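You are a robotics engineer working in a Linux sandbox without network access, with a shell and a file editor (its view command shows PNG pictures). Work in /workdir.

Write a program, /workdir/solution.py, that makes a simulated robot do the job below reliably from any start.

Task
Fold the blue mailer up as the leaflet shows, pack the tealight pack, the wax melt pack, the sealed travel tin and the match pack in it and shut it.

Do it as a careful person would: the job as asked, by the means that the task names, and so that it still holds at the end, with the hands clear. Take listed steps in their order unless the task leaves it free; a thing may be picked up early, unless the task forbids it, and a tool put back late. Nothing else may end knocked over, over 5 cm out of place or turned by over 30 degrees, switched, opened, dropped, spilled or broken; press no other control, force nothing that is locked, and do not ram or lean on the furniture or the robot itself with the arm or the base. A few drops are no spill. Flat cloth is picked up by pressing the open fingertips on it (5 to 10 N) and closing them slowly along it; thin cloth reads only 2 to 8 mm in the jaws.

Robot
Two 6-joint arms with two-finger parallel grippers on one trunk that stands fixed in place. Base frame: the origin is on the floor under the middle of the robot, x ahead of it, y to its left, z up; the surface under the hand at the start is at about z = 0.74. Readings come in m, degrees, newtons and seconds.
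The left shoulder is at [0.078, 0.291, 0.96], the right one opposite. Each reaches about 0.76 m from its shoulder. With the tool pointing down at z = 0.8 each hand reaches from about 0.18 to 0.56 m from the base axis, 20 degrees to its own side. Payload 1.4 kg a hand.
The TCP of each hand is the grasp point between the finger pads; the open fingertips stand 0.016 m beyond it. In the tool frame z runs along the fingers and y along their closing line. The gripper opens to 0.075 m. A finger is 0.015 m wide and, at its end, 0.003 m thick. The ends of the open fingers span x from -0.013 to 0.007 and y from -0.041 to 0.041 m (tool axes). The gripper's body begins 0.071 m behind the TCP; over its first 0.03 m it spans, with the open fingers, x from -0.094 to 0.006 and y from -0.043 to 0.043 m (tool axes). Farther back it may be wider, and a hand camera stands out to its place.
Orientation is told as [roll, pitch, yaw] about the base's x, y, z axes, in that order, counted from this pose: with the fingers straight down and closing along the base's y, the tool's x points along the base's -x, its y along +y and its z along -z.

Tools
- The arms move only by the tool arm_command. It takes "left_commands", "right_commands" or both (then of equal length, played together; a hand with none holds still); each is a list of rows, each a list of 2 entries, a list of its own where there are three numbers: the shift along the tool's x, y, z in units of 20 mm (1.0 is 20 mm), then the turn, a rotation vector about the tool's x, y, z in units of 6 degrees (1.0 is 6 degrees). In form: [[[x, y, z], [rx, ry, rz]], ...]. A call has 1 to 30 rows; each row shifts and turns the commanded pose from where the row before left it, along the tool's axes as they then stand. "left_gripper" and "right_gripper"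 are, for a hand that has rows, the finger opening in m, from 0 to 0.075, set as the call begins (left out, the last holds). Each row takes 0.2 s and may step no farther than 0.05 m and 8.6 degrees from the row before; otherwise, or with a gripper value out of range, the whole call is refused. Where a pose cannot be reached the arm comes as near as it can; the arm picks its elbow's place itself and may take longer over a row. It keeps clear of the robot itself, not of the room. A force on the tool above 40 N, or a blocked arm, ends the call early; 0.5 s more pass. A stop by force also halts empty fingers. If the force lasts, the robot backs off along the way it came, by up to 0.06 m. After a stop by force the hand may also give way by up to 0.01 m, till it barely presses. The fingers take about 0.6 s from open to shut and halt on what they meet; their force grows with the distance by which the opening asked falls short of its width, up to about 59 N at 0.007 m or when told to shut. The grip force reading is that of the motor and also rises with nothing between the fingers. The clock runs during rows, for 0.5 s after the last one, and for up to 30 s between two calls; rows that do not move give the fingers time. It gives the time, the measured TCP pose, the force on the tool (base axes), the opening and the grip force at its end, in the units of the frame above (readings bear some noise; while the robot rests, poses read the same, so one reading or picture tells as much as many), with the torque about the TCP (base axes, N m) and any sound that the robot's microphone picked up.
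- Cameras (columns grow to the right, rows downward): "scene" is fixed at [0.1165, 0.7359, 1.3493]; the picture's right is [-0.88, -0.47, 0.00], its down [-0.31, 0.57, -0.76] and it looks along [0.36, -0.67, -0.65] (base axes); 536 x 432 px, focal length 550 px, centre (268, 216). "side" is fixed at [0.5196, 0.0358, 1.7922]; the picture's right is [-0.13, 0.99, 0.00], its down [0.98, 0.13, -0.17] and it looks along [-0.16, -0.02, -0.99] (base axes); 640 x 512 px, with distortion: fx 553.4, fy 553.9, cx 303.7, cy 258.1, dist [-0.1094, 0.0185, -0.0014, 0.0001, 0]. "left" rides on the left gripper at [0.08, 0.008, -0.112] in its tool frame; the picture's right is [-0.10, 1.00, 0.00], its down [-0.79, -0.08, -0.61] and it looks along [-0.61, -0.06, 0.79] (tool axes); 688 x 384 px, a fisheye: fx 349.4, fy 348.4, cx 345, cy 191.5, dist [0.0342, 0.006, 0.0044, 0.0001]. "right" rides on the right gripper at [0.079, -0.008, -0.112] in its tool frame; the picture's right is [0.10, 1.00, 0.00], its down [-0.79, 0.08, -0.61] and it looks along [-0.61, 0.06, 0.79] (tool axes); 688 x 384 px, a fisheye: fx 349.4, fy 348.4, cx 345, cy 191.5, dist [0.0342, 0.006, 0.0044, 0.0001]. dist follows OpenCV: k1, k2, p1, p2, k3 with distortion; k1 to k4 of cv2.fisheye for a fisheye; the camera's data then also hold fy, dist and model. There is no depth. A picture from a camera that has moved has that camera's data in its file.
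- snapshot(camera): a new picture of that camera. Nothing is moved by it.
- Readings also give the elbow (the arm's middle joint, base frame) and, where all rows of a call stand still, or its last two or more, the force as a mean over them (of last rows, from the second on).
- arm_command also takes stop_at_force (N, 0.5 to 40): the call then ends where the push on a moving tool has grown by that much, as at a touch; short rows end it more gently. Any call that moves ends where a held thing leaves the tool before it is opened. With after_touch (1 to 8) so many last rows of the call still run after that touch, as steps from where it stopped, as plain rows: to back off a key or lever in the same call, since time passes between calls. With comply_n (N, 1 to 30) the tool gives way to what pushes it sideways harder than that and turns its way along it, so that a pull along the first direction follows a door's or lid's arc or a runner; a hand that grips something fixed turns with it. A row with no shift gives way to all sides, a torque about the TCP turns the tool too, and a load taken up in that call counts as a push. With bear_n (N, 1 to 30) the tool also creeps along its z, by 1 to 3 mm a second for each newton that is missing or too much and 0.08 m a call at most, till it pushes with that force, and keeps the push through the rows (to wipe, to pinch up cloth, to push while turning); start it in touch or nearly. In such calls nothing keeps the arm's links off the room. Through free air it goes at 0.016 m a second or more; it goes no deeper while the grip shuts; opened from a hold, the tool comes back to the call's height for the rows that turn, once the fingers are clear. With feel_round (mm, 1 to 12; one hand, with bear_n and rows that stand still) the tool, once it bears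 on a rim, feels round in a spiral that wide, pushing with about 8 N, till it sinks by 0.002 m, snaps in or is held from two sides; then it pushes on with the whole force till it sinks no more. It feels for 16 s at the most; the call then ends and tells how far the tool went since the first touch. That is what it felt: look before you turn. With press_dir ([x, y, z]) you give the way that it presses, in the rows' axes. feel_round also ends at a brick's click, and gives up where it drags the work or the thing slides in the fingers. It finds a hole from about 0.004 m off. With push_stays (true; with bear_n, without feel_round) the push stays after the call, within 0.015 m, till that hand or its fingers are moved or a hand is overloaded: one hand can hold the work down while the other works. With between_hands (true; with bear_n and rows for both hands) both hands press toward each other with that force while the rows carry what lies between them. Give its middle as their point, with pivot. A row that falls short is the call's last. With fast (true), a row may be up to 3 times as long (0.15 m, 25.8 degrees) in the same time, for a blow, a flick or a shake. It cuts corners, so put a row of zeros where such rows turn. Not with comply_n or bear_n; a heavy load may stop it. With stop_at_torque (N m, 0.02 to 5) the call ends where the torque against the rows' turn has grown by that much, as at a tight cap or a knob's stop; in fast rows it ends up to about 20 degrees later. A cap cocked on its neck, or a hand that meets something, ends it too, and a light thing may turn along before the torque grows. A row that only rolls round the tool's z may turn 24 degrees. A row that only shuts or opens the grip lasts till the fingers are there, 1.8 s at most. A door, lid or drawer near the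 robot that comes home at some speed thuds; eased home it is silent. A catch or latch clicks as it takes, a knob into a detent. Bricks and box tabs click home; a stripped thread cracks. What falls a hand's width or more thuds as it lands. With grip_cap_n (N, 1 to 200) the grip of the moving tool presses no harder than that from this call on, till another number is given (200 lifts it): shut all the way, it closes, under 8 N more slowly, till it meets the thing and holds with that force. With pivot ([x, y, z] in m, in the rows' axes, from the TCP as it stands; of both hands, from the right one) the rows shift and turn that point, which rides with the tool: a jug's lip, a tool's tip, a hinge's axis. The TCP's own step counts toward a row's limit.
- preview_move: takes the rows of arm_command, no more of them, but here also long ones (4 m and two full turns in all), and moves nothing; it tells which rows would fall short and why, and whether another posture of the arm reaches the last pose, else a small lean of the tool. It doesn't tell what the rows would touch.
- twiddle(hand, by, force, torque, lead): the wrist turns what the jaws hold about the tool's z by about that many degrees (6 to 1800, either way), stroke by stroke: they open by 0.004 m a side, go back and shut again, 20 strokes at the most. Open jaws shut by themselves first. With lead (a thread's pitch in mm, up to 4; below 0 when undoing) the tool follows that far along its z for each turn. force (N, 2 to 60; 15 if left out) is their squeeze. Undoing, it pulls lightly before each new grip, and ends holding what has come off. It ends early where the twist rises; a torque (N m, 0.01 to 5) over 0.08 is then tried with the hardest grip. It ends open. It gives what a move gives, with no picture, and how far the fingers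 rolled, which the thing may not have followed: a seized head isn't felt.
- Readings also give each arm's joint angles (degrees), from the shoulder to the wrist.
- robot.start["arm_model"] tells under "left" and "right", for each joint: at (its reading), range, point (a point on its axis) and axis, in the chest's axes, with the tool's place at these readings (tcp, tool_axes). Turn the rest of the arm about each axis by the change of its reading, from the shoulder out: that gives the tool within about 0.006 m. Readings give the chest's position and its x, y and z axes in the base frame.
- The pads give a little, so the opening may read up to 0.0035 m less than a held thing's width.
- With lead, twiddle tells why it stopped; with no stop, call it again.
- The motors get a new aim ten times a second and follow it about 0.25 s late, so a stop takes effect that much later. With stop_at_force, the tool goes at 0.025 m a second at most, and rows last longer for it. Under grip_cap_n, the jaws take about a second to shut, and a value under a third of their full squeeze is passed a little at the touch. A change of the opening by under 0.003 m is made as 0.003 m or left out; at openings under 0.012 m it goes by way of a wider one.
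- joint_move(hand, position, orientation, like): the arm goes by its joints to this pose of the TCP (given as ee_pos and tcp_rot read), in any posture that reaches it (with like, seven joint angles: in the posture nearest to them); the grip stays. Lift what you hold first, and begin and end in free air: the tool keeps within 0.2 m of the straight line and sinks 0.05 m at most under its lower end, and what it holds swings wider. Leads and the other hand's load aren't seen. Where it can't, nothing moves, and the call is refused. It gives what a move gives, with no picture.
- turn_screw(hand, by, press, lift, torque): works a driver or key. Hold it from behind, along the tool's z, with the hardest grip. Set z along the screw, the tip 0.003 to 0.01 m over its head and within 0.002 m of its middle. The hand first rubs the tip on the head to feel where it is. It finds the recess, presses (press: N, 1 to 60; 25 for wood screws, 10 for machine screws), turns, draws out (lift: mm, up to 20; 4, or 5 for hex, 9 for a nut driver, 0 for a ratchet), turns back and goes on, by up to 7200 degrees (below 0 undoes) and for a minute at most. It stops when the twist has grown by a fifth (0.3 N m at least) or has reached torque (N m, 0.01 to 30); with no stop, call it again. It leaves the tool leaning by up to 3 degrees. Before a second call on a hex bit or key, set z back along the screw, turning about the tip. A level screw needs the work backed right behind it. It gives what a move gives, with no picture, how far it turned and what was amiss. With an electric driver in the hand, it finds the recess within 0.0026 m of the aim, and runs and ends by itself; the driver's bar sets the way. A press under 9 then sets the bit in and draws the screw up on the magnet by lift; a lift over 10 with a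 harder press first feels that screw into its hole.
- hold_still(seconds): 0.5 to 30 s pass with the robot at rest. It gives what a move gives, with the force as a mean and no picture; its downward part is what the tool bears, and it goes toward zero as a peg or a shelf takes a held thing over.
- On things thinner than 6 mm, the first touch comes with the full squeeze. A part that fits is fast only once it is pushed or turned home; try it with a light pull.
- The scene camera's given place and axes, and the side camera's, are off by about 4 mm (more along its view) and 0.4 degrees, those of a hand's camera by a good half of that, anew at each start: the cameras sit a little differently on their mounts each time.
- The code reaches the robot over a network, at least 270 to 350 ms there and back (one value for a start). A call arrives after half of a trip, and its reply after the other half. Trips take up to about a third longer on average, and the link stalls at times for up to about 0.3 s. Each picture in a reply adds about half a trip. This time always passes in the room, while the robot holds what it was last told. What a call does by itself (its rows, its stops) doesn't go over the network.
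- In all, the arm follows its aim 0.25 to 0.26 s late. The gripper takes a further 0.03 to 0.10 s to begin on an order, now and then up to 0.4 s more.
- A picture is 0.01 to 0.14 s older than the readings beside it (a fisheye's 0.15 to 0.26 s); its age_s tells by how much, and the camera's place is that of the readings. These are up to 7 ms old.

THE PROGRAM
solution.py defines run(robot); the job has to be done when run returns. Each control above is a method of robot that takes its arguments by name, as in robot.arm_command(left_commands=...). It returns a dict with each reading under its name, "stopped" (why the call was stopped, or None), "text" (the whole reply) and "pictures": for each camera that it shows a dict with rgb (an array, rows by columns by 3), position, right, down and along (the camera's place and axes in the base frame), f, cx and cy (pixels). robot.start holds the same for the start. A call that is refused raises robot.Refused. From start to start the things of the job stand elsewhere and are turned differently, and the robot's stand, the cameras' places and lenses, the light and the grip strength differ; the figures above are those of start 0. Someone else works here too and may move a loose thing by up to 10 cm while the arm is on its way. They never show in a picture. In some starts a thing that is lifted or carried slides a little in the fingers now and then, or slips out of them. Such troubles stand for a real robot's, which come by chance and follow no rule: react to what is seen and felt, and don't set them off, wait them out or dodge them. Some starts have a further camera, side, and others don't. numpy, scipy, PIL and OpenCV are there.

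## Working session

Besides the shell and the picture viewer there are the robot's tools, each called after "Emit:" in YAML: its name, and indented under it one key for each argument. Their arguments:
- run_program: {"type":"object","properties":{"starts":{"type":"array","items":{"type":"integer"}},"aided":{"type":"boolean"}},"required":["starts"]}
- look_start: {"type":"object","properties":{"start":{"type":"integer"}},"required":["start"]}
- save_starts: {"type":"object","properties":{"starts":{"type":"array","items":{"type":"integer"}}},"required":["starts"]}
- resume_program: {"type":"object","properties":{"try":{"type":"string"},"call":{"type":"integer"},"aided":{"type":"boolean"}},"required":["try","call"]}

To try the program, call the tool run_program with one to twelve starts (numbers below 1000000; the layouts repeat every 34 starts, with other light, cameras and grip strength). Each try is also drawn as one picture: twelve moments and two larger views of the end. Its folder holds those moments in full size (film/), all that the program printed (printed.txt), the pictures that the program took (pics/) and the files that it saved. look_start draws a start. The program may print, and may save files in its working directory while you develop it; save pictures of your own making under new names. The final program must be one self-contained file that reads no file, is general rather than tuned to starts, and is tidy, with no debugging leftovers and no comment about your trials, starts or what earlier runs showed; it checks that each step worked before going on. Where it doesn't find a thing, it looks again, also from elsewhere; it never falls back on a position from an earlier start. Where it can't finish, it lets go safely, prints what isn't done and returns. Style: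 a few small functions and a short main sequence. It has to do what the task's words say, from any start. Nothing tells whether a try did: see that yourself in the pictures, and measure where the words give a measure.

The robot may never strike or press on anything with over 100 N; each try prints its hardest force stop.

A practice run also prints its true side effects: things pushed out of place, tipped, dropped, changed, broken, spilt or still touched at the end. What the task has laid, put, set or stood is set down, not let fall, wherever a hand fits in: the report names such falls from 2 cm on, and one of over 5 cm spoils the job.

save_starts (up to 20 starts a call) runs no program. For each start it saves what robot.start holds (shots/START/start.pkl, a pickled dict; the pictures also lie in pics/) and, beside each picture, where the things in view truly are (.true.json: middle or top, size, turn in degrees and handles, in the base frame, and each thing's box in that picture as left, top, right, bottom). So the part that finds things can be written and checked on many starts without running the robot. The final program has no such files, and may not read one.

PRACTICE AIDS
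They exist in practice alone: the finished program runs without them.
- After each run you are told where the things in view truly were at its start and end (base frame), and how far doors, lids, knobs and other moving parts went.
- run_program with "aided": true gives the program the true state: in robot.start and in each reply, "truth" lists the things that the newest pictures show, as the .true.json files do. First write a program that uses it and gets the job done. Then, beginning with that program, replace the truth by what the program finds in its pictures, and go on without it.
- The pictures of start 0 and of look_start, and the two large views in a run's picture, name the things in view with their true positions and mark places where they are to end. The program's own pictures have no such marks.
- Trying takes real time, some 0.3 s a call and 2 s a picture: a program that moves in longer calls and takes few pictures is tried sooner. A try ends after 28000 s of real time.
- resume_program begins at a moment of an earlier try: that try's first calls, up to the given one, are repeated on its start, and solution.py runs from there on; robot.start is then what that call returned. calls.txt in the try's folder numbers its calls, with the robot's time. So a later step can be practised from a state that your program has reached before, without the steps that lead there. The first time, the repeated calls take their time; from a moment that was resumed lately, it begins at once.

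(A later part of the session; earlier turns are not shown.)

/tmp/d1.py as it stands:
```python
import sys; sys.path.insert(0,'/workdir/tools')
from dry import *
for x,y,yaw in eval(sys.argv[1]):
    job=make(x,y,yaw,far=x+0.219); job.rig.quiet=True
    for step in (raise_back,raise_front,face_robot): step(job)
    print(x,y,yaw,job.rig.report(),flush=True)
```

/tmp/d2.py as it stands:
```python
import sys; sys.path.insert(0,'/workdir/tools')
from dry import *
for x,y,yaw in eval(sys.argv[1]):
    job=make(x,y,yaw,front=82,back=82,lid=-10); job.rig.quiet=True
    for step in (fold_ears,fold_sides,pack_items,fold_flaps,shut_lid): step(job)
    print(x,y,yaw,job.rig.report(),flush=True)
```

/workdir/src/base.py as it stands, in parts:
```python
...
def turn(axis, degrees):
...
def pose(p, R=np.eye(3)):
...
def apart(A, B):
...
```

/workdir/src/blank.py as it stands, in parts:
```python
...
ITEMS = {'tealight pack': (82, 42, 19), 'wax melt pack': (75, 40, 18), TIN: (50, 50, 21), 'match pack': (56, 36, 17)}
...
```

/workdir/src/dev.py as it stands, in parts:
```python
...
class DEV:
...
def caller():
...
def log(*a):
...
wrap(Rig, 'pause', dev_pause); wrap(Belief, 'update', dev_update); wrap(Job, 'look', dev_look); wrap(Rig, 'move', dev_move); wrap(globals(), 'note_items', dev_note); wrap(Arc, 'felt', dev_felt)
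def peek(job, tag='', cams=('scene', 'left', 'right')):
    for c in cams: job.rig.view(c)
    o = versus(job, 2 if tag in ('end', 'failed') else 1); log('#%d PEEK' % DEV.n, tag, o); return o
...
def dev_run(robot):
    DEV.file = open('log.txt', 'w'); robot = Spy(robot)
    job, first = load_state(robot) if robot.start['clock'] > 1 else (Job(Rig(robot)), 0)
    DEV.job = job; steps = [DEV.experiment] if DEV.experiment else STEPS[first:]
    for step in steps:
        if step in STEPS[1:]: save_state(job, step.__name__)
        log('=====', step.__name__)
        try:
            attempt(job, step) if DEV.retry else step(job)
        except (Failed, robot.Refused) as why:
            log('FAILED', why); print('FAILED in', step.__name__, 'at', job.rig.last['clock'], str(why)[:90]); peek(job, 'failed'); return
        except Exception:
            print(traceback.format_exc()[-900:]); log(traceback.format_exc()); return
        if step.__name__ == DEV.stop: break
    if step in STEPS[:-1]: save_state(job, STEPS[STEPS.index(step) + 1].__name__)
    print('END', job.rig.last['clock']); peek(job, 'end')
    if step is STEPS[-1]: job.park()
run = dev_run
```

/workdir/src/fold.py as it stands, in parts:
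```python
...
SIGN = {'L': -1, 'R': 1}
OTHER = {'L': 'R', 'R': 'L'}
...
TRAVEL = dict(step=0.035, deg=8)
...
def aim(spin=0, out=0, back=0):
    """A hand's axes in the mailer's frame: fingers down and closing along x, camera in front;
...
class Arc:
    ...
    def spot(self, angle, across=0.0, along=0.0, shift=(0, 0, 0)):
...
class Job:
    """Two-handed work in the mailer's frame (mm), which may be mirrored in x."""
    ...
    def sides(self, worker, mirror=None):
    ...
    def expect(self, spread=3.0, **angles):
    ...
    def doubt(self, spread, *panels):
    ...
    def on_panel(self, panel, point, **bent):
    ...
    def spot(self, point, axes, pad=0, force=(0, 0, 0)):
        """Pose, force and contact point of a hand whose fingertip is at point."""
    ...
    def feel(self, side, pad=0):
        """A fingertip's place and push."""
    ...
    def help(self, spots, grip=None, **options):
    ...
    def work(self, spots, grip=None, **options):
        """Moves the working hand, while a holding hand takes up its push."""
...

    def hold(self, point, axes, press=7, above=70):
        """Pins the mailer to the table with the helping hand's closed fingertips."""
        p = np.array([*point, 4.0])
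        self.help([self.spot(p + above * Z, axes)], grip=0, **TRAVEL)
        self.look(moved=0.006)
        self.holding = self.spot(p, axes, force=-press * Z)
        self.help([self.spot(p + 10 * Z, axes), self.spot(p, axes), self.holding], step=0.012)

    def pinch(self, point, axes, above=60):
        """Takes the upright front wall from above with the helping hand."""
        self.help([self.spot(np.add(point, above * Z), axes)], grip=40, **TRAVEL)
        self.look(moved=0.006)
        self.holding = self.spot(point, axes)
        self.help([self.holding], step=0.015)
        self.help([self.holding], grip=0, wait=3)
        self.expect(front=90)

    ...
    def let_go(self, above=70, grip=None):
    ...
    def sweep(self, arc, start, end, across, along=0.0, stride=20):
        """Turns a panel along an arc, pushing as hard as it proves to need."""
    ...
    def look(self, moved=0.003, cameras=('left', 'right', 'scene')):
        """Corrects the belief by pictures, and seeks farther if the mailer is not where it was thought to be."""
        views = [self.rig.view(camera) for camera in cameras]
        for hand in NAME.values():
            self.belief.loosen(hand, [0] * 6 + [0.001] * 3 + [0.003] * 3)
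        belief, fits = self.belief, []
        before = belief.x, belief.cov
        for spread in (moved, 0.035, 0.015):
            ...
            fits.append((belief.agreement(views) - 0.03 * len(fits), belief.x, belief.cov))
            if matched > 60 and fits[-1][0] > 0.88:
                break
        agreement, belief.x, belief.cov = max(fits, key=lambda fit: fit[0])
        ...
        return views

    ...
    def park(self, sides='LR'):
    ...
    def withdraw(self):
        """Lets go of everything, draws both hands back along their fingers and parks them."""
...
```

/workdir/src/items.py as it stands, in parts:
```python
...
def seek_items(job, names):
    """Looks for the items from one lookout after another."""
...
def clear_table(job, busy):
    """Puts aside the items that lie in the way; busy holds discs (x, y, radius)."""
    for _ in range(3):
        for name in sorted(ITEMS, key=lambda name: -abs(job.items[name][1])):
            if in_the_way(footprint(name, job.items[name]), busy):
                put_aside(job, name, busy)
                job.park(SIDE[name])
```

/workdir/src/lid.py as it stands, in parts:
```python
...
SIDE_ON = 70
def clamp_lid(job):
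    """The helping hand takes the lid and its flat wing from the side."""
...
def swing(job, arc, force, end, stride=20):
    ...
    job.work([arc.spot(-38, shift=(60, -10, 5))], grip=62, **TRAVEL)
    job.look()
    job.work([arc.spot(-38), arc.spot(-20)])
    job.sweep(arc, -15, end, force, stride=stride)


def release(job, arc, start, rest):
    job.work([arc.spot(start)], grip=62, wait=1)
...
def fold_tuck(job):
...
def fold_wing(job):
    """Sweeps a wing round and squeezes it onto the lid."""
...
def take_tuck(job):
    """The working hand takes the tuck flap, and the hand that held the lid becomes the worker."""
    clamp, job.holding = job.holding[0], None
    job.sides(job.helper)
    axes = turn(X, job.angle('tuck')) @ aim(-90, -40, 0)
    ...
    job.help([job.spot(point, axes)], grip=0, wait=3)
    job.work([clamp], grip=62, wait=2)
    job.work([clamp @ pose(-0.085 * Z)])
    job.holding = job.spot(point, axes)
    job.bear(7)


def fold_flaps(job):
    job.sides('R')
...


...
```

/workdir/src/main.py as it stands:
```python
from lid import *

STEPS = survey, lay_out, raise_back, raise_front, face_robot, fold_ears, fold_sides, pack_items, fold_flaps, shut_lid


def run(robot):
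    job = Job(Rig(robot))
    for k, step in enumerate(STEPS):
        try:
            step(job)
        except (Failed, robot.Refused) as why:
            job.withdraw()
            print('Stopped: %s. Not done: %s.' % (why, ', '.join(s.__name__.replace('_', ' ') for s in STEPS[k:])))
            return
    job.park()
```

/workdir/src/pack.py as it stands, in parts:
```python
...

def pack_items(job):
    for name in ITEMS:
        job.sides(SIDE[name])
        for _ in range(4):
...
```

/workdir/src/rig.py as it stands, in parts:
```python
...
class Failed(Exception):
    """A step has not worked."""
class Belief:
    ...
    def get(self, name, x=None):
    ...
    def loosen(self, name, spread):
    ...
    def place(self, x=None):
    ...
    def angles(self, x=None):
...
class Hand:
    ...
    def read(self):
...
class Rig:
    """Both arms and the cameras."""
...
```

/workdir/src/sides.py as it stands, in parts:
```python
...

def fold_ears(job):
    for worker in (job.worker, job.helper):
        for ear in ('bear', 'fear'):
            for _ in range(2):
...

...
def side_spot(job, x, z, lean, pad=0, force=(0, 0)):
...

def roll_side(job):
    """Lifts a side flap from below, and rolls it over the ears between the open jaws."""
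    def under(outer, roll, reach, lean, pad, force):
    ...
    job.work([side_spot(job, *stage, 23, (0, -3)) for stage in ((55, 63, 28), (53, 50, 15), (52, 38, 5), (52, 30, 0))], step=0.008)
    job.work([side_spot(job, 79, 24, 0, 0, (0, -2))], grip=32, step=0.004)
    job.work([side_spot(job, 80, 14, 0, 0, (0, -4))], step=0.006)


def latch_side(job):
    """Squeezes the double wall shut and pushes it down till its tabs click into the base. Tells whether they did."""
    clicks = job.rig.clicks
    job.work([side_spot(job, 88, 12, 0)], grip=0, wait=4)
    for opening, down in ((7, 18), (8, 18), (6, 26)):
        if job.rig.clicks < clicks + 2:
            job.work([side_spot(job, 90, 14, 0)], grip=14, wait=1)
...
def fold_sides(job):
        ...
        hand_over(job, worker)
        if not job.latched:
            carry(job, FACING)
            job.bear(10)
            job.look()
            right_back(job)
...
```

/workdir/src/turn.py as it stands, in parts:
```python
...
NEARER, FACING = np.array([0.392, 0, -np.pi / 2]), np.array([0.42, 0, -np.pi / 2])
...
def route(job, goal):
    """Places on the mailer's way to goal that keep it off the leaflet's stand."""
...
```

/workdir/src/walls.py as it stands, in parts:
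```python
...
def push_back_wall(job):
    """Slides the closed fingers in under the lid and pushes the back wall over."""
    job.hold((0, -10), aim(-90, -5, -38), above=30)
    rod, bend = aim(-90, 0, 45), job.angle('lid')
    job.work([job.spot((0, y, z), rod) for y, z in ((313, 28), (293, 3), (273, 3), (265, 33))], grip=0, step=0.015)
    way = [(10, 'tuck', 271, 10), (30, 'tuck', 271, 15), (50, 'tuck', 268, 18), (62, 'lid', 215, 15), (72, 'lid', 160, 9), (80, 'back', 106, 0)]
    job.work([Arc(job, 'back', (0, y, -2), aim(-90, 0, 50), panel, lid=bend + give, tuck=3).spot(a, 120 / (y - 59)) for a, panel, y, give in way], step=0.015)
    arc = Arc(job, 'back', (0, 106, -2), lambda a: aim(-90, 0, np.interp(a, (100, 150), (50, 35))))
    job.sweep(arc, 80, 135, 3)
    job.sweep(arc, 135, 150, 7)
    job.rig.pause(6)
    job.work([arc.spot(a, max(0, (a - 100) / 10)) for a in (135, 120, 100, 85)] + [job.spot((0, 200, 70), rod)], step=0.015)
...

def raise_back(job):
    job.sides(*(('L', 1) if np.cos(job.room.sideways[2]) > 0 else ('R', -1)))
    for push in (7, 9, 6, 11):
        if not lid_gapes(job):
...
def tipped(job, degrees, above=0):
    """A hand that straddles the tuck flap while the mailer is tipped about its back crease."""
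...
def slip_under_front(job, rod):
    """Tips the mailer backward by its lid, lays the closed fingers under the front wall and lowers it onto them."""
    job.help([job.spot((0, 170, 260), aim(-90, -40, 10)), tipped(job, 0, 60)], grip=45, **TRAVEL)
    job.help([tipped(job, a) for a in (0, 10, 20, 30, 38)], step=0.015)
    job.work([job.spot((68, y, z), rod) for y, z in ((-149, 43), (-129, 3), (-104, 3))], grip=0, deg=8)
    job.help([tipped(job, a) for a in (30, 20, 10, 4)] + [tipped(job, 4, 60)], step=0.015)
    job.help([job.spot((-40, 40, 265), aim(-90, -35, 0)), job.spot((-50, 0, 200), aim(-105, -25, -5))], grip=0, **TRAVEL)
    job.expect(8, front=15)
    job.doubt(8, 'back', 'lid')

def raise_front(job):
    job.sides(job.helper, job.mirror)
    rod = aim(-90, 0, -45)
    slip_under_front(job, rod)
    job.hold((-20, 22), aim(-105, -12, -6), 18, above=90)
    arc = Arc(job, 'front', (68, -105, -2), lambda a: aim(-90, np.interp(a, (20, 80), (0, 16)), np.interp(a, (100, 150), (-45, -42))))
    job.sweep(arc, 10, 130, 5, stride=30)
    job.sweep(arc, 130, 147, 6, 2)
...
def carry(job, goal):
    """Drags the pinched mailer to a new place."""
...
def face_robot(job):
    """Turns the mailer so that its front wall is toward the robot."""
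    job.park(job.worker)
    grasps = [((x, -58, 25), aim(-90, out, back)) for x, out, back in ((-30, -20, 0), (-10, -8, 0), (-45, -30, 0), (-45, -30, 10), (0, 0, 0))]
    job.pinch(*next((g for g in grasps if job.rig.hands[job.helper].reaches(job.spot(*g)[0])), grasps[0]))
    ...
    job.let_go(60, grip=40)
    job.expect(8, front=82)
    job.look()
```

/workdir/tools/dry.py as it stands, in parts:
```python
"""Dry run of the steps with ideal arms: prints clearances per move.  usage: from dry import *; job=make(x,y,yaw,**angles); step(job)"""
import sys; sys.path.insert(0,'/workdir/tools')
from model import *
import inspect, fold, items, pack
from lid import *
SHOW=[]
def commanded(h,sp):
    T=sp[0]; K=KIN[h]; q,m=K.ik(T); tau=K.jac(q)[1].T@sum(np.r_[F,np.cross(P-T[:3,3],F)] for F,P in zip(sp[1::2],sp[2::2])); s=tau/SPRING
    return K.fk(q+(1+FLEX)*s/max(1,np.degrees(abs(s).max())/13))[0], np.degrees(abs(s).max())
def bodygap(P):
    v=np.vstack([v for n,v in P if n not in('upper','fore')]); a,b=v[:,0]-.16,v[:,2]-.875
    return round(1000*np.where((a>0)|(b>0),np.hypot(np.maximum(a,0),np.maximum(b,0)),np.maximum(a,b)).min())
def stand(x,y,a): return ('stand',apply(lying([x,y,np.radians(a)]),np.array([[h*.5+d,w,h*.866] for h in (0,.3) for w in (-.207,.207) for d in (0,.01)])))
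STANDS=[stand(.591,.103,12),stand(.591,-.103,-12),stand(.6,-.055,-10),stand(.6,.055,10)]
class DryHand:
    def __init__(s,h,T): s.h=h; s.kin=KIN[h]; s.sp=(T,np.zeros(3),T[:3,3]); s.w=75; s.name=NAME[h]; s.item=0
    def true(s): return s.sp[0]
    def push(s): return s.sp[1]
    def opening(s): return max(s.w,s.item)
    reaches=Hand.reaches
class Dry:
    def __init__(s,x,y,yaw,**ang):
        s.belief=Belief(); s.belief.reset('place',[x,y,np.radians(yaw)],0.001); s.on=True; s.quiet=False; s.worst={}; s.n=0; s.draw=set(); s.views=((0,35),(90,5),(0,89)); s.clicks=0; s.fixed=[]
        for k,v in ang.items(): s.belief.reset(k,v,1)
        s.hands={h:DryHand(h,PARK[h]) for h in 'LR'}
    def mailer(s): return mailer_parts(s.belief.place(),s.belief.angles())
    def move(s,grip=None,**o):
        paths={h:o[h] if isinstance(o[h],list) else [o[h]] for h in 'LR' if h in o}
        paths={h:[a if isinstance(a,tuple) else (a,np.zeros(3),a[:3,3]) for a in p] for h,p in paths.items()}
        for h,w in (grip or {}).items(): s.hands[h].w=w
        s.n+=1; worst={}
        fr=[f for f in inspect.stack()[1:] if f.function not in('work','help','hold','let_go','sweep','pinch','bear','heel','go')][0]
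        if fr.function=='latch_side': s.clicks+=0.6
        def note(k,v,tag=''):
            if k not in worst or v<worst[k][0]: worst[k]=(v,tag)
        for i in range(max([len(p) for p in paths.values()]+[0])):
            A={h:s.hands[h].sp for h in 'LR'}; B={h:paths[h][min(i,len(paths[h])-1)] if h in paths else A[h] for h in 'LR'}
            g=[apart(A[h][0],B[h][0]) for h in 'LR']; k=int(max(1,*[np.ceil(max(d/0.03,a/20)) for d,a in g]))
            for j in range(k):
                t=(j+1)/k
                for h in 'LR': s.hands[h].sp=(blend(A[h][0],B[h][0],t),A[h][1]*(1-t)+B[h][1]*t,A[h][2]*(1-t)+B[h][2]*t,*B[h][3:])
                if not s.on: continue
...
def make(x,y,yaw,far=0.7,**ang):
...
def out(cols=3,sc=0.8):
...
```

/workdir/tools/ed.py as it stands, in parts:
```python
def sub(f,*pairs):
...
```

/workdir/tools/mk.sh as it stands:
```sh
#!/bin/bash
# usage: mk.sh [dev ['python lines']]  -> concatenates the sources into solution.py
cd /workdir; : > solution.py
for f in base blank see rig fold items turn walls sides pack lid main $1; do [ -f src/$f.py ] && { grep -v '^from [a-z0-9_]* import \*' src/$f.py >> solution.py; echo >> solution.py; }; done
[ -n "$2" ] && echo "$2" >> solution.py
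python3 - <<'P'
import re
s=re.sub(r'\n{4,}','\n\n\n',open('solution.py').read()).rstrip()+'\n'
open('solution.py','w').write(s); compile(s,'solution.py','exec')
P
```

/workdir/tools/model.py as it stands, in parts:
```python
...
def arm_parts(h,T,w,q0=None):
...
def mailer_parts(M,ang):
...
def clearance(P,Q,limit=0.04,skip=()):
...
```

View /workdir/view/a.png

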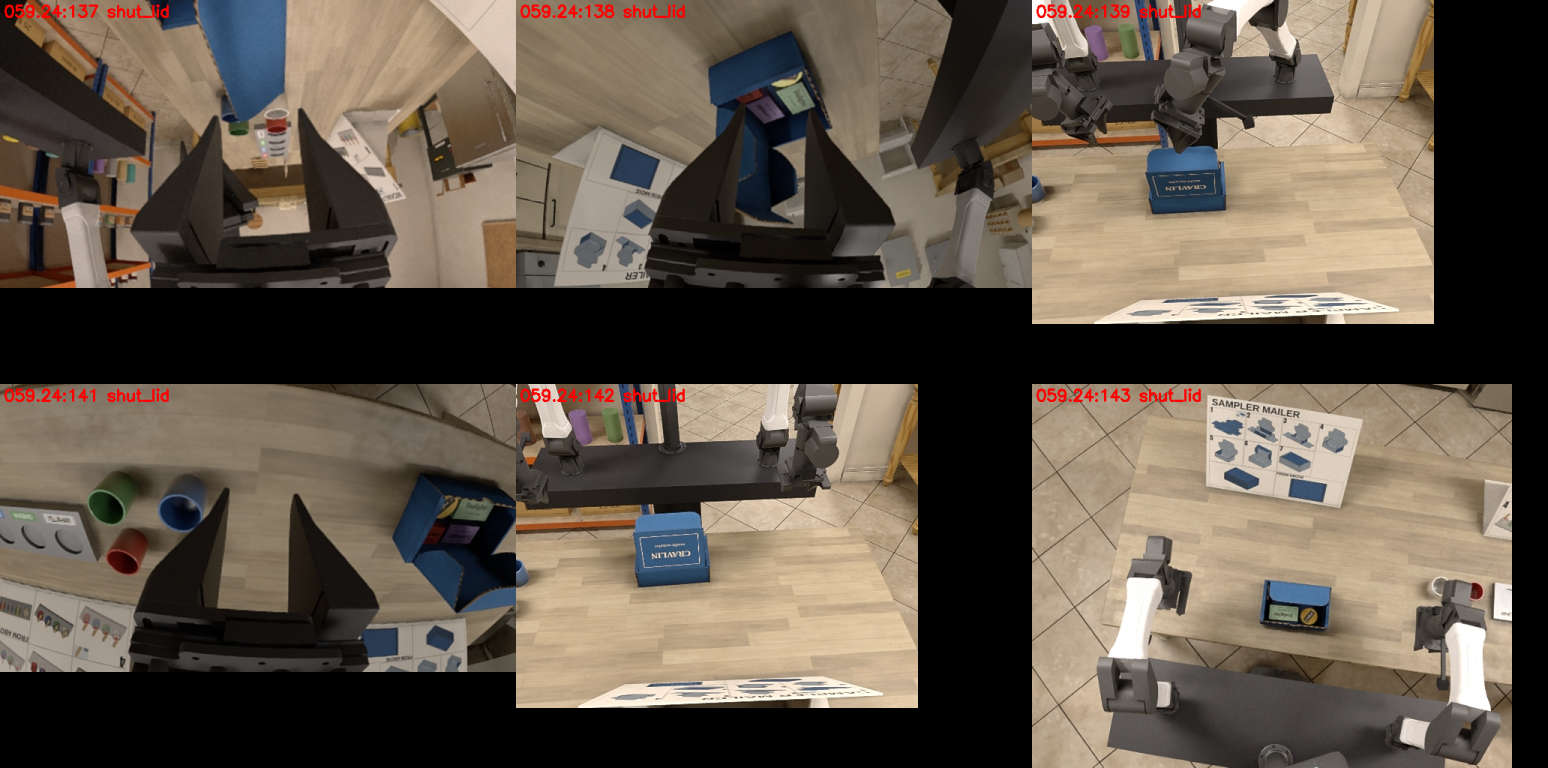

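```bash
cd /workdir; cp -r src old/src_060; cat tools/ed.py; cat > /tmp/e1.py <<'E'
import sys; sys.path.insert(0,'/workdir/tools')
from ed import sub
sub('fold',
'''        self.help([self.spot(p + above * Z, axes)], grip=0, **TRAVEL)
        self.look(moved=0.006)
        self.holding''','''        self.hover(p + above * Z, axes, 0)
        self.holding''',
'''        self.help([self.spot(np.add(point, above * Z), axes)], grip=40, **TRAVEL)
        self.look(moved=0.006)
''','''        self.hover(np.add(point, above * Z), axes, 40)
''',
'''    def hold(self, point''','''    def hover(self, point, axes, grip):
        """Brings the helping hand to a point by the mailer, and follows if a look shows that to have moved."""
        for _ in range(3):
            goal = self.spot(point, axes)
            self.help([goal], grip=grip, **TRAVEL)
            self.look(0.006)
            if apart(goal[0], self.spot(point, axes)[0])[0] < 0.018:
                return

    def hold(self, point''',
'''            if matched > 60 and fits[-1][0] > 0.88:
''','''            if not moved or (matched > 60 and fits[-1][0] > 0.88):
''')
sub('walls',
"job.hold((0, -10), aim(-90, -5, -38), above=30)","job.hold((0, -24), aim(-90, -5, -52), 9, above=30)",
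", (72, 'lid', 160, 9), (80, 'back', 106, 0)]",", (72, 'lid', 160, 9)]",
'''    job.sweep(arc, 80, 135, 3)
    job.sweep(arc, 135, 150, 7)
''','''    for _ in range(3):
        job.work([arc.spot(64, 0.5), arc.spot(80, 2.5)], step=0.015)
        if np.hypot(*job.feel(job.worker)[0][1:] - (59, 0)) < 66:
            break
    else:
        raise Failed('the finger does not get down to the back wall')
    job.sweep(arc, 80, 150, 3, stride=18)
''',
'''def raise_back(job):
    job.sides(*(('L', 1) if np.cos(job.room.sideways[2]) > 0 else ('R', -1)))
''','''def lid_side(job):
    """The hand on whose side the lid lies while the mailer stands sideways."""
    return 'L' if np.cos(job.room.sideways[2]) > 0 else 'R'


def raise_back(job):
    job.sides(lid_side(job), -SIGN[lid_side(job)])
''',
'''    job.help([job.spot((0, 170, 260), aim(-90, -40, 10)), tipped(job, 0, 60)], grip=45, **TRAVEL)
    job.help([tipped(job, a) for a in (0, 10, 20, 30, 38)], step=0.015)
    job.work([job.spot((68, y, z), rod) for y, z in ((-149, 43), (-129, 3), (-104, 3))], grip=0, deg=8)
    job.help([tipped(job, a) for a in (30, 20, 10, 4)] + [tipped(job, 4, 60)], step=0.015)
    job.help([job.spot((-40, 40, 265), aim(-90, -35, 0)), job.spot((-50, 0, 200), aim(-105, -25, -5))], grip=0, **TRAVEL)
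    job.expect(8, front=15)
''','''    job.help([job.spot((0, 170, 260), aim(-90, -40, 10)), tipped(job, 0, 60)], grip=45, **TRAVEL)
    job.help([tipped(job, a) for a in (0, 10, 20, 30, 40)], step=0.015)
    job.work([job.spot((68, y, z), rod) for y, z in ((-149, 43), (-129, 3), (-92, 3))], grip=0, deg=8)
    job.help([tipped(job, a) for a in (30, 20, 10, 6)] + [tipped(job, 6, 60)], step=0.015)
    job.help([job.spot((-40, 40, 265), aim(-90, -35, 0)), job.spot((-50, 0, 200), aim(-105, -25, -5))], grip=0, **TRAVEL)
    job.expect(10, front=20)
''',
'''    job.sides(job.helper, job.mirror)
    rod = aim(-90, 0, -45)
    slip_under_front(job, rod)
    job.hold((-20, 22), aim(-105, -12, -6), 18, above=90)
''','''    job.sides(OTHER[lid_side(job)], -SIGN[lid_side(job)])
    rod = aim(-90, 0, -45)
    slip_under_front(job, rod)
    job.hold((-20, 22), aim(-105, -12, -6), 18, above=90)
    if job.angle('front') < 6:
        raise Failed('the finger is not under the front wall')
''',
"job.sweep(arc, 10, 130, 5, stride=30)","job.sweep(arc, 20, 130, 5, stride=30)",
'''    """Turns the mailer so that its front wall is toward the robot."""
    job.park(job.worker)
    grasps = [((x, -58, 25), aim(-90, out, back))''','''    """Sets the mailer in the middle with its front wall toward the robot, unless it stands so."""
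    if (abs(route(job, NEARER)[-1] - job.belief.get('place')) < (0.015, 0.015, 0.05)).all():
        return
    job.park(job.worker)
    grasps = [((x, -58, 36 if job.packed else 25), aim(-90, out, back))''',
'''    job.expect(8, front=82)
    job.look()
''','''    if not job.latched:
        job.expect(8, front=82)
    job.look()
''')
sub('sides',
'''def fold_ears(job):
''','''def fold_ears(job):
    face_robot(job)
''',
'''    job.work([side_spot(job, 79, 24, 0, 0, (0, -2))], grip=32, step=0.004)
    job.work([side_spot(job, 80, 14, 0, 0, (0, -4))], step=0.006)
''','''    job.expect(8, outer=90, top=68, inner=100)
''',
'''    clicks = job.rig.clicks
''','''    clicks = job.rig.clicks
    job.work([side_spot(job, 79, 24, 0, 0, (0, -2))], grip=32, step=0.004)
    job.work([side_spot(job, 80, 14, 0, 0, (0, -4))], step=0.006)
''',
"((7, 18), (8, 18), (6, 26))","((7, 18), (8, 18), (8, 22), (9, 22), (6, 26))",
'''        roll_side(job)
        if not latch''','''        if job.angle('top') + job.angle('inner') < 150:
            roll_side(job)
        else:
            job.work([side_spot(job, 75, z, 0) for z in (90, 45)], grip=46, step=0.015)
        if not latch''',
'''        job.look()
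    job.let_go(70, grip=40)
''','''        job.look()
    if job.holding:
        carry(job, NEARER)
        job.let_go(70, grip=40)
        job.look()
''')
sub('pack','''def pack_items(job):
''','''def pack_items(job):
    face_robot(job)
''')
s=open('/workdir/src/lid.py').read()
s=s[:s.index('def fold_flaps')]+'''def let_tuck_go(job):
    T, job.holding, job.braced = job.holding[0], None, False
    job.help([T], step=0.012)
    job.help([T], grip=36, wait=2)
    job.help([T @ pose(-0.07 * Z), job.spot((-200, -40, 170), aim(-60, -30, 0))], deg=8)


def fold_flaps(job):
    """Folds the tuck flap and one wing while the other, flat wing is held; then that wing, while the tuck flap is held."""
    face_robot(job)
    job.sides('R')
    if job.angle('tuck') < 45 or job.angle('wing') < 80:
        clamp_lid(job)
        if job.angle('tuck') < 45:
            fold_tuck(job)
        fold_wing(job)
    take_tuck(job)
    fold_wing(job)
    let_tuck_go(job)
    if job.angle('tuck') < 40 or min(job.belief.angles()['wing' + side] for side in 'LR') < 80:
        raise Failed('a flap of the lid does not stay folded')


def steady(job):
    """Lays the helping hand's closed fingers across a side wall's ridge, and presses the mailer down by it."""
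    point, axes = np.array([-78, -46, 60.0]), aim(0, -SIDE_ON, 0)
    job.doubt(6, 'lid', 'tuck')
    job.hover(point + (-45, 0, 30), axes, 0)
    job.holding = job.spot(point, axes, force=-7 * Z)
    job.help([job.spot(point + 12 * Z, axes), job.holding], step=0.012)
    return [job.spot(point + way, axes) for way in ((0, 0, 3), (-25, 0, 8), (-90, 0, 30))]


def bring_lid_down(job):
    """Brings the lid down with its tuck flap wedged between the open jaws, then presses it home."""
    axes, opening = aim(90, 35, 0), 45

    def wedge(lid, tuck, back=0, down=0, above=0):
        front = job.on_panel('tuck', (0, 268, -1), lid=lid, tuck=tuck)
        return job.spot(front + above * Z, turn(X, max(0, lid + tuck / 2 - 90)) @ axes, (4, opening / 2), (0, back, -down))

    def top(lid, down=0, above=0):
        return job.spot(job.on_panel('lid', (0, 195, -1), lid=lid) + above * Z, axes, (4, -32), -down * Z)
    job.work([job.spot((190, -20, 190), aim(90, 40, 0))], grip=opening, **TRAVEL)
    way_off = steady(job)
    job.look(0.002)
    lid, tuck = job.angle('lid'), job.angle('tuck')
    job.work([job.spot((150, 30, 235), aim(90, 45, 0)), wedge(lid, tuck, above=28)], **TRAVEL)
    job.work([wedge(lid, tuck, above=10), wedge(lid, tuck, 0, 1), wedge(max(lid + 5, 3), 85, 0, 4), wedge(max(lid + 8, 15), 108, 1.5, 5)], step=0.008)
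    job.work([wedge(30, 110, 1, 4.5), wedge(42, 110, 0, 3.5)], step=0.006)
    job.holding = None
    job.help(way_off, step=0.015)
    for stage in ((56, 110, 0, 3), (64, 110, 0, 3), (71, 108, 0, 3)):
        job.work([wedge(*stage)], step=0.006)
    job.work([top(72, 3)], grip=64, step=0.008)
    job.work([top(80, 3), top(90, 4), top(90, 12)], step=0.008, wait=10)
    job.work([top(90), top(80), top(60), top(60, 0, 80)], step=0.008)


def shut_lid(job):
    job.sides('L')
    bring_lid_down(job)
    job.expect(25, lid=70)
    job.expect(15, tuck=80, wingL=90, wingR=90)
    job.park()
    job.look(0.015, ('left', 'right', *job.rig.fixed))
    if job.angle('lid') < 80:
        raise Failed('the lid does not stay shut')
'''
s=s.replace('''    clamp, job.holding = job.holding[0], None
    job.sides(job.helper)''','''    clamp, job.holding = job.holding and job.holding[0], None
    job.sides(job.helper)''').replace('''    job.work([clamp], grip=62, wait=2)
    job.work([clamp @ pose(-0.085 * Z)])
''','''    if clamp is not None:
        job.work([clamp], grip=62, wait=2)
        job.work([clamp @ pose(-0.085 * Z)])
''')
open('/workdir/src/lid.py','w').write(s)
open('/workdir/src/main.py','w').write('''from lid import *

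STEPS = survey, lay_out, raise_back, raise_front, fold_ears, fold_sides, pack_items, fold_flaps, shut_lid


def regain(job, before):
    """After a mishap: finds the mailer and the items anew, with the folds in doubt that were being worked on."""
    for name, angle in job.belief.angles().items():
        job.belief.loosen(name, 25 if abs(angle - before[name]) > 4 and name[-1] not in job.latched else 3)
    job.look(0.015, ('left', 'right', *job.rig.fixed))
    seek_items(job, [name for name in ITEMS if name not in job.packed])
    job.park()


def attempt(job, step, tries=4):
    """Does a step, and begins it anew where it has failed."""
    before = job.belief.angles()
    for k in range(tries):
        try:
            if k and job.room:
                regain(job, before)
            return step(job)
        except (Failed, job.rig.robot.Refused):
            job.withdraw()
            if k == tries - 1:
                raise


def run(robot):
    job = Job(Rig(robot))
    for k, step in enumerate(STEPS):
        try:
            attempt(job, step)
        except (Failed, robot.Refused) as why:
            print('Stopped: %s. Not done: %s.' % (why, ', '.join(s.__name__.replace('_', ' ') for s in STEPS[k:])))
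            return
''')
sub('dev',"def peek(job","""def dev_failed(s, why):
    Exception.__init__(s, why)
    if DEV.job and 'cannot reach' not in why or DEV.job and 'solve' in caller(): log('!! RAISED', caller(), why)
Failed.__init__ = dev_failed
def dev_withdraw(job, plain=Job.withdraw):
    why = str(sys.exc_info()[1])[:70]; log('!! WITHDRAW', why); print('retry at %.0f c%d:' % (job.rig.last['clock'], DEV.calls), why); peek(job, 'failed', ('scene',)); plain(job)
Job.withdraw = dev_withdraw
def peek(job""", "    if step is STEPS[-1]: job.park()\n","")
E
python3 /tmp/e1.py; sed -i 's/raise_front,face_robot/raise_front,face_robot/' /tmp/d1.py; python3 /tmp/d1.py "[(0.32,-0.06,-8),(0.39,0.06,-172)]"; cat > /tmp/d7.py <<'E'
import sys; sys.path.insert(0,'/workdir/tools')
from dry import *
S=dict(front=90,back=88,lid=-3,tuck=60,**{k+s:v for s in 'LR' for k,v in dict(outer=90,top=80,inner=99,fear=90,bear=90,wing=92).items()})
job=make(0.392,0,-90,**S); job.rig.draw={5}; job.sides('L')
bring_lid_down(job); out(3,0.7)
E
python3 /tmp/d7.py
```

```text
def sub(f,*pairs):
    f='/workdir/src/'+f+'.py' if '/' not in f else f; s=open(f).read()
    for a,b in zip(pairs[::2],pairs[1::2]):
        assert s.count(a)==1,(f,a,s.count(a)); s=s.replace(a,b)
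    open(f,'w').write(s)
0.32 -0.06 -8 raise_front:89.body=2 raise_front:90.cmdLR=19
0.39 0.06 -172 raise_front:90.cmdLR=19
 1 bring_lid_down:106 
 2 hover:117 
 3 steady:92 R fearR:f=2(@1) R front:f=6(@1) R innerR:f=0(@1) R outerR:f=0(@1) R topR:f=0(@1)
 4 bring_lid_down:110 R fearR:f=2(@0) R front:f=6(@0) R innerR:f=0(@0) R outerR:f=0(@0) R topR:f=0(@0)
 5 bring_lid_down:111 L lid:f=3(@2) L tuck:f=0(@1) R fearR:f=2(@0) R front:f=6(@0) R innerR:f=0(@0) R outerR:f=0(@0) R topR:f=0(@0)
 6 bring_lid_down:112 L tuck:f=0(@0) L tuck:rail=0(@0) R fearR:f=2(@0) R front:f=6(@0) R innerR:f=0(@0) R outerR:f=0(@0) R topR:f=0(@0)
 7 bring_lid_down:114 R fearR:f=5(@0) R front:f=6(@0) R innerR:f=1(@0) R outerR:f=3(@0) R topR:f=0(@0)
 8 bring_lid_down:116 
 9 bring_lid_down:116 
10 bring_lid_down:116 L front:f=6(@0)
11 bring_lid_down:117 L tuck:f=11(@0)
12 bring_lid_down:118 
13 bring_lid_down:119 L tuck:f=3(@2)
```

```bash
cd /workdir; cat >> /tmp/d7.py <<'E'
job.sides('L'); T=job.spot(np.array([-78,-46,60.]),aim(0,-70,0))[0]; P=arm_parts('R',T,0)[0]
for lid in (30,42,50,56):
    print(lid,clearance(P,[p for p in mailer_parts(job.belief.place(),{**job.belief.angles(),'lid':lid,'tuck':110}) if p[0] in('lid','tuck','wingL','wingR')],0.03)[:3])
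print(arm_parts('R',T,0)[2], commanded('R',job.spot(np.array([-78,-46,60.]),aim(0,-70,0),force=-7*Z))[1])
E
python3 /tmp/d7.py | tail -5
```

```text
30 [(20, 'f+1', 'wingR'), (25, 'f-1', 'wingR')]
42 [(12, 'f+1', 'wingR'), (16, 'f-1', 'wingR')]
50 [(6, 'f+1', 'wingR'), (10, 'f-1', 'wingR'), (28, 'f+1', 'tuck')]
56 [(1, 'f+1', 'wingR'), (4, 'f-1', 'wingR'), (19, 'f+1', 'tuck')]
19.782638822092895 6.490598977441254
```

View /workdir/view/a.png

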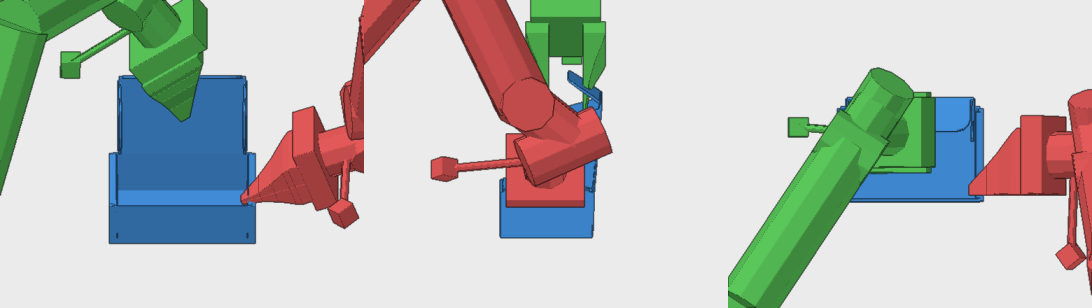

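```bash
cd /workdir; python3 - <<'E'
s=open('src/dev.py').read()
a=s.index('def dev_failed'); b=s.index('def dev_withdraw')
open('src/dev.py','w').write(s[:a]+s[b:])
E
tools/mk.sh dev 'DEV.retry=True'; python3 -m pyflakes solution.py 2>/dev/null | head; python3 /tmp/d2.py "[(0.392,0,-90)]"
```

```text
Traceback (most recent call last):
  File "/tmp/d2.py", line 5, in <module>
    for step in (fold_ears,fold_sides,pack_items,fold_flaps,shut_lid): step(job)
                                                                       ~~~~^^^^^
  File "/workdir/src/lid.py", line 130, in shut_lid
    raise Failed('the lid does not stay shut')
rig.Failed: the lid does not stay shut
```

Emit:
run_program:
  starts: [7,16,24,10,18,26,0,1,2,5,9,14]
  aided: true

```text
start 7: the program ran to its end; ended at 769 s after 442 calls; force stops 0; side effects: none; picture: runs/061_start7/film.png
truly, at the start (base frame, m): blue mailer middle [0.429, 0.11, 0.741], turned -119.0 degrees; tealight pack middle [0.348, 0.393, 0.749], turned -66.0 degrees; blue mailer inside top [0.433, 0.108, 0.743], turned -119.0 degrees; wax melt pack middle [0.631, 0.334, 0.749], turned -49.0 degrees; sealed travel tin middle [0.519, -0.223, 0.75], turned 86.0 degrees; match pack middle [0.7, -0.176, 0.748], turned -47.0 degrees; blue mailer left front ear middle [0.409, 0.254, 0.741], turned to -0.0 degrees (shut 90.0, open 0.0); blue mailer front wall middle [0.352, 0.153, 0.741], turned to 0.0 degrees (shut 90.0, open 0.0); blue mailer left outer wall middle [0.488, 0.218, 0.741], turned to -0.0 degrees (shut 90.0, open 0.0); blue mailer left wall top middle [0.503, 0.246, 0.741], turned to 0.0 degrees (shut 90.0, open 0.0); blue mailer left inner wall middle [0.519, 0.274, 0.741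], turned to 0.0 degrees (shut 90.0, open 0.0); blue mailer left back ear middle [0.561, 0.171, 0.741], turned to 0.0 degrees (shut 90.0, open 0.0); blue mailer right front ear middle [0.297, 0.05, 0.741], turned to -0.0 degrees (shut 90.0, open 0.0); blue votive cup middle [0.44, -0.46, 0.766], turned -90.0 degrees; blue mailer back wall middle [0.506, 0.068, 0.741], turned to -0.0 degrees (shut 90.0, open 0.0); blue mailer right outer wall middle [0.37, 0.003, 0.741], turned to -0.0 degrees (shut 90.0, open 0.0)
truly, at the end (base frame, m): blue mailer middle [0.412, -0.002, 0.741], turned -90.0 degrees; tealight pack middle [0.384, 0.027, 0.752], turned -99.0 degrees; blue mailer inside top [0.416, -0.002, 0.743], turned -90.0 degrees; wax melt pack middle [0.442, 0.024, 0.752], turned -90.0 degrees; sealed travel tin middle [0.397, -0.043, 0.753], turned 133.0 degrees; match pack middle [0.45, -0.043, 0.751], turned 89.0 degrees; blue votive cup middle [0.44, -0.46, 0.766], turned -90.0 degrees; blue mailer right wall top middle [0.412, -0.092, 0.8], turned to 80.1 degrees (shut 90.0, open 0.0); blue mailer right lid wing middle [0.471, -0.106, 0.858], turned to 1.2 degrees (shut 90.0, open 0.0); blue mailer left wall top middle [0.413, 0.088, 0.8], turned to 80.4 degrees (shut 90.0, open 0.0); blue mailer left lid wing middle [0.472, 0.101, 0.858], turned to 0.9 degrees (shut 90.0, open 0.0); blue mailer right outer wall middle [0.412, -0.096, 0.771], turned to 89.6 degrees (shut 90.0, open 0.0); blue mailer right inner wall middle [0.412, -0.089, 0.772], turned to 99.1 degrees (shut 90.0, open 0.0); blue mailer left outer wall middle [0.413, 0.091, 0.771], turned to 89.6 degrees (shut 90.0, open 0.0); blue mailer left inner wall middle [0.413, 0.084, 0.772],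 turned to 98.8 degrees (shut 90.0, open 0.0); green votive cup middle [0.44, -0.56, 0.766], turned -90.0 degrees
truly, parts that move: blue mailer left front ear turns from 90 (shut) to 0 (open) degrees: -0 at the start, -13.9 to 165.8 on the way, 89.5 at the end; blue mailer front wall turns from 90 (shut) to 0 (open) degrees: 0 at the start, 0 to 141.5 on the way, 89.9 at the end; blue mailer left outer wall turns from 90 (shut) to 0 (open) degrees: -0 at the start, -0 to 90.6 on the way, 89.6 at the end; blue mailer left wall top turns from 90 (shut) to 0 (open) degrees: 0 at the start, 0 to 99 on the way, 80.4 at the end; blue mailer left inner wall turns from 90 (shut) to 0 (open) degrees: 0 at the start, 0 to 111.2 on the way, 98.8 at the end; blue mailer left back ear turns from 90 (shut) to 0 (open) degrees: 0 at the start, -30.2 to 172 on the way, 89.5 at the end; blue mailer right front ear turns from 90 (shut) to 0 (open) degrees: -0 at the start, -13.9 to 166.7 on the way, 89.5 at the end; blue mailer back wall turns from 90 (shut) to 0 (open) degrees: -0 at the start, -0 to 147.4 on the way, 90 at the end
retry at 750 c429: the tuck does not fold
Traceback (most recent call last):
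  File "solution.py", line 1788, in dev_run
    attempt(job, step) if DEV.retry else step(job)
    ~~~~~~~^^^^^^^^^^^
  File "solution.py", line 1655, in attempt
    regain(job, before)
    ~~~~~~^^^^^^^^^^^^^
  File "solution.py", line 1645, in regain
    seek_items(job, [name for name in ITEMS if name not in job.packed])
    ~~~~~~~~~~^^^^^^^^^^^^^^^^^^^^^^^^^^^^^^^^^^^^^^^^^^^^^^^^^^^^^^^^^
  File "solution.py", line 910, in seek_items
    if job.clearances(goals.values()).min() < 0.025:
       ~~~~~~~~~~~~~~^^^^^^^^^^^^^^^^
  File "solution.py", line 852, in clearances
    local = np.array([apply(np.linalg.inv(T), points) for T in poses])[:, :, None]
            ~~~~~~~~~~~~~~~~~~~~~~~~~~~~~~~~~~~~~~~~~~~~~~~~~~~~~~~~~~^^^^^^^^^^^^
IndexError: too many indices for array: array is 1-dimensional, but 2 were indexed

start 16: the program ran to its end; ended at 906 s after 519 calls; force stops 0; side effects: none; picture: runs/061_start16/film.png
truly, at the start (base frame, m): blue mailer middle [0.335, 0.03, 0.741], turned -164.0 degrees; tealight pack middle [0.5, 0.22, 0.749], turned 154.0 degrees; blue mailer inside top [0.336, 0.026, 0.743], turned -164.0 degrees; wax melt pack middle [0.303, 0.316, 0.749], turned 153.0 degrees; sealed travel tin middle [0.207, -0.175, 0.75], turned 63.0 degrees; match pack middle [0.45, -0.28, 0.748], turned -137.0 degrees; blue mailer back wall middle [0.359, -0.055, 0.741], turned to -0.0 degrees (shut 90.0, open 0.0); blue mailer right lid wing middle [0.284, -0.167, 0.741], turned to 0.0 degrees (shut 90.0, open 0.0); blue mailer right back ear middle [0.247, -0.085, 0.741], turned to 0.0 degrees (shut 90.0, open 0.0); blue mailer left front ear middle [0.422, 0.146, 0.741], turned to -0.0 degrees (shut 90.0, open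 0.0); blue mailer lid middle [0.383, -0.138, 0.741], turned to -0.0 degrees (shut 90.0, open 0.0); blue mailer front wall middle [0.31, 0.114, 0.741], turned to 0.0 degrees (shut 90.0, open 0.0); blue mailer right outer wall middle [0.217, -0.004, 0.741], turned to -0.0 degrees (shut 90.0, open 0.0); blue mailer left outer wall middle [0.452, 0.064, 0.741], turned to -0.0 degrees (shut 90.0, open 0.0); blue mailer tuck flap middle [0.406, -0.217, 0.741], turned to -0.0 degrees (shut 90.0, open 0.0); blue mailer right wall top middle [0.186, -0.013, 0.741], turned to 0.0 degrees (shut 90.0, open 0.0)
truly, at the end (base frame, m): blue votive cup middle [0.29, -0.51, 0.766], turned -90.0 degrees; white votive cup middle [0.39, -0.51, 0.766], turned -90.0 degrees; blue mailer left wall top middle [0.399, 0.1, 0.8], turned to 80.2 degrees (shut 90.0, open 0.0); blue mailer left outer wall middle [0.4, 0.103, 0.771], turned to 89.6 degrees (shut 90.0, open 0.0); blue mailer right wall top middle [0.394, -0.081, 0.8], turned to 81.7 degrees (shut 90.0, open 0.0); blue mailer left inner wall middle [0.399, 0.096, 0.772], turned to 99.0 degrees (shut 90.0, open 0.0); blue mailer right outer wall middle [0.394, -0.084, 0.771], turned to 89.6 degrees (shut 90.0, open 0.0); blue mailer right inner wall middle [0.394, -0.077, 0.772], turned to 97.5 degrees (shut 90.0, open 0.0); green votive cup middle [0.29, -0.61, 0.766], turned -90.0 degrees; red votive cup middle [0.39, -0.61, 0.766], turned -90.0 degrees; blue mailer front wall middle [0.337, 0.011, 0.77], turned to 89.1 degrees (shut 90.0, open 0.0); blue mailer lid middle [0.397, 0.01, 0.797], turned to 91.0 degrees (shut 90.0, open 0.0); blue mailer back wall middle [0.455, 0.008, 0.771], turned to 91.3 degrees (shut 90.0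, open 0.0)
truly, parts that move: blue mailer back wall turns from 90 (shut) to 0 (open) degrees: -0 at the start, -0 to 151.7 on the way, 91.3 at the end; blue mailer right lid wing turns from 90 (shut) to 0 (open) degrees: 0 at the start, -0.8 to 172 on the way, 91.4 at the end; blue mailer right back ear turns from 90 (shut) to 0 (open) degrees: 0 at the start, -47.9 to 172 on the way, 89.5 at the end; blue mailer left front ear turns from 90 (shut) to 0 (open) degrees: -0 at the start, -22.1 to 172 on the way, 89.5 at the end; blue mailer lid turns from 90 (shut) to 0 (open) degrees: -0 at the start, -16.1 to 91 on the way, 91 at the end; blue mailer front wall turns from 90 (shut) to 0 (open) degrees: 0 at the start, 0 to 144.6 on the way, 89.1 at the end; blue mailer right outer wall turns from 90 (shut) to 0 (open) degrees: -0 at the start, -0 to 90.6 on the way, 89.6 at the end; blue mailer left outer wall turns from 90 (shut) to 0 (open) degrees: -0 at the start, -0 to 90.7 on the way, 89.6 at the end
END 901.3

start 24: the program ran to its end; ended at 917 s after 510 calls; force stops 0; side effects: none; picture: runs/061_start24/film.png
truly, at the start (base frame, m): blue mailer middle [0.361, 0.126, 0.741], turned -79.0 degrees; tealight pack middle [0.409, 0.443, 0.749], turned 90.0 degrees; blue mailer inside top [0.365, 0.127, 0.743], turned -79.0 degrees; wax melt pack middle [0.562, 0.382, 0.749], turned -36.0 degrees; sealed travel tin middle [0.437, -0.214, 0.75], turned -43.0 degrees; match pack middle [0.516, -0.064, 0.748], turned -24.0 degrees; blue mailer right front ear middle [0.298, -0.004, 0.741], turned to -0.0 degrees (shut 90.0, open 0.0); blue mailer right wall top middle [0.391, -0.026, 0.741], turned to 0.0 degrees (shut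 90.0, open 0.0); blue mailer right inner wall middle [0.397, -0.057, 0.741], turned to 0.0 degrees (shut 90.0, open 0.0); blue mailer right outer wall middle [0.385, 0.006, 0.741], turned to -0.0 degrees (shut 90.0, open 0.0); blue mailer front wall middle [0.275, 0.109, 0.741], turned to 0.0 degrees (shut 90.0, open 0.0); blue mailer right back ear middle [0.468, 0.029, 0.741], turned to 0.0 degrees (shut 90.0, open 0.0); blue mailer back wall middle [0.448, 0.143, 0.741], turned to -0.0 degrees (shut 90.0, open 0.0); blue mailer left front ear middle [0.254, 0.224, 0.741], turned to -0.0 degrees (shut 90.0, open 0.0); blue mailer left inner wall middle [0.326, 0.309, 0.741], turned to 0.0 degrees (shut 90.0, open 0.0); blue mailer right lid wing middle [0.553, 0.058, 0.741], turned to 0.0 degrees (shut 90.0, open 0.0)
truly, at the end (base frame, m): blue mailer middle [0.401, 0.004, 0.741], turned -91.0 degrees; tealight pack middle [0.379, 0.034, 0.752], turned 82.0 degrees; blue mailer inside top [0.405, 0.004, 0.743], turned -91.0 degrees; wax melt pack middle [0.435, 0.035, 0.752], turned -91.0 degrees; sealed travel tin middle [0.376, -0.038, 0.753], turned -14.0 degrees; match pack middle [0.437, -0.039, 0.751], turned 89.0 degrees; blue votive cup middle [0.39, -0.41, 0.766], turned -90.0 degrees; green votive cup middle [0.39, -0.51, 0.766], turned -90.0 degrees; white votive cup middle [0.49, -0.41, 0.766], turned -90.0 degrees; blue mailer left lid wing middle [0.4, 0.085, 0.818], turned to 91.8 degrees (shut 90.0, open 0.0); blue mailer left wall top middle [0.402, 0.094, 0.8], turned to 80.2 degrees (shut 90.0, open 0.0); blue mailer right lid wing middle [0.399, -0.077, 0.818], turned to 91.5 degrees (shut 90.0, open 0.0); blue mailer right wall top middle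 [0.4, -0.086, 0.8], turned to 81.9 degrees (shut 90.0, open 0.0); blue mailer left outer wall middle [0.402, 0.097, 0.771], turned to 89.6 degrees (shut 90.0, open 0.0); blue mailer left inner wall middle [0.402, 0.09, 0.772], turned to 99.0 degrees (shut 90.0, open 0.0); blue mailer right outer wall middle [0.4, -0.09, 0.771], turned to 89.6 degrees (shut 90.0, open 0.0)
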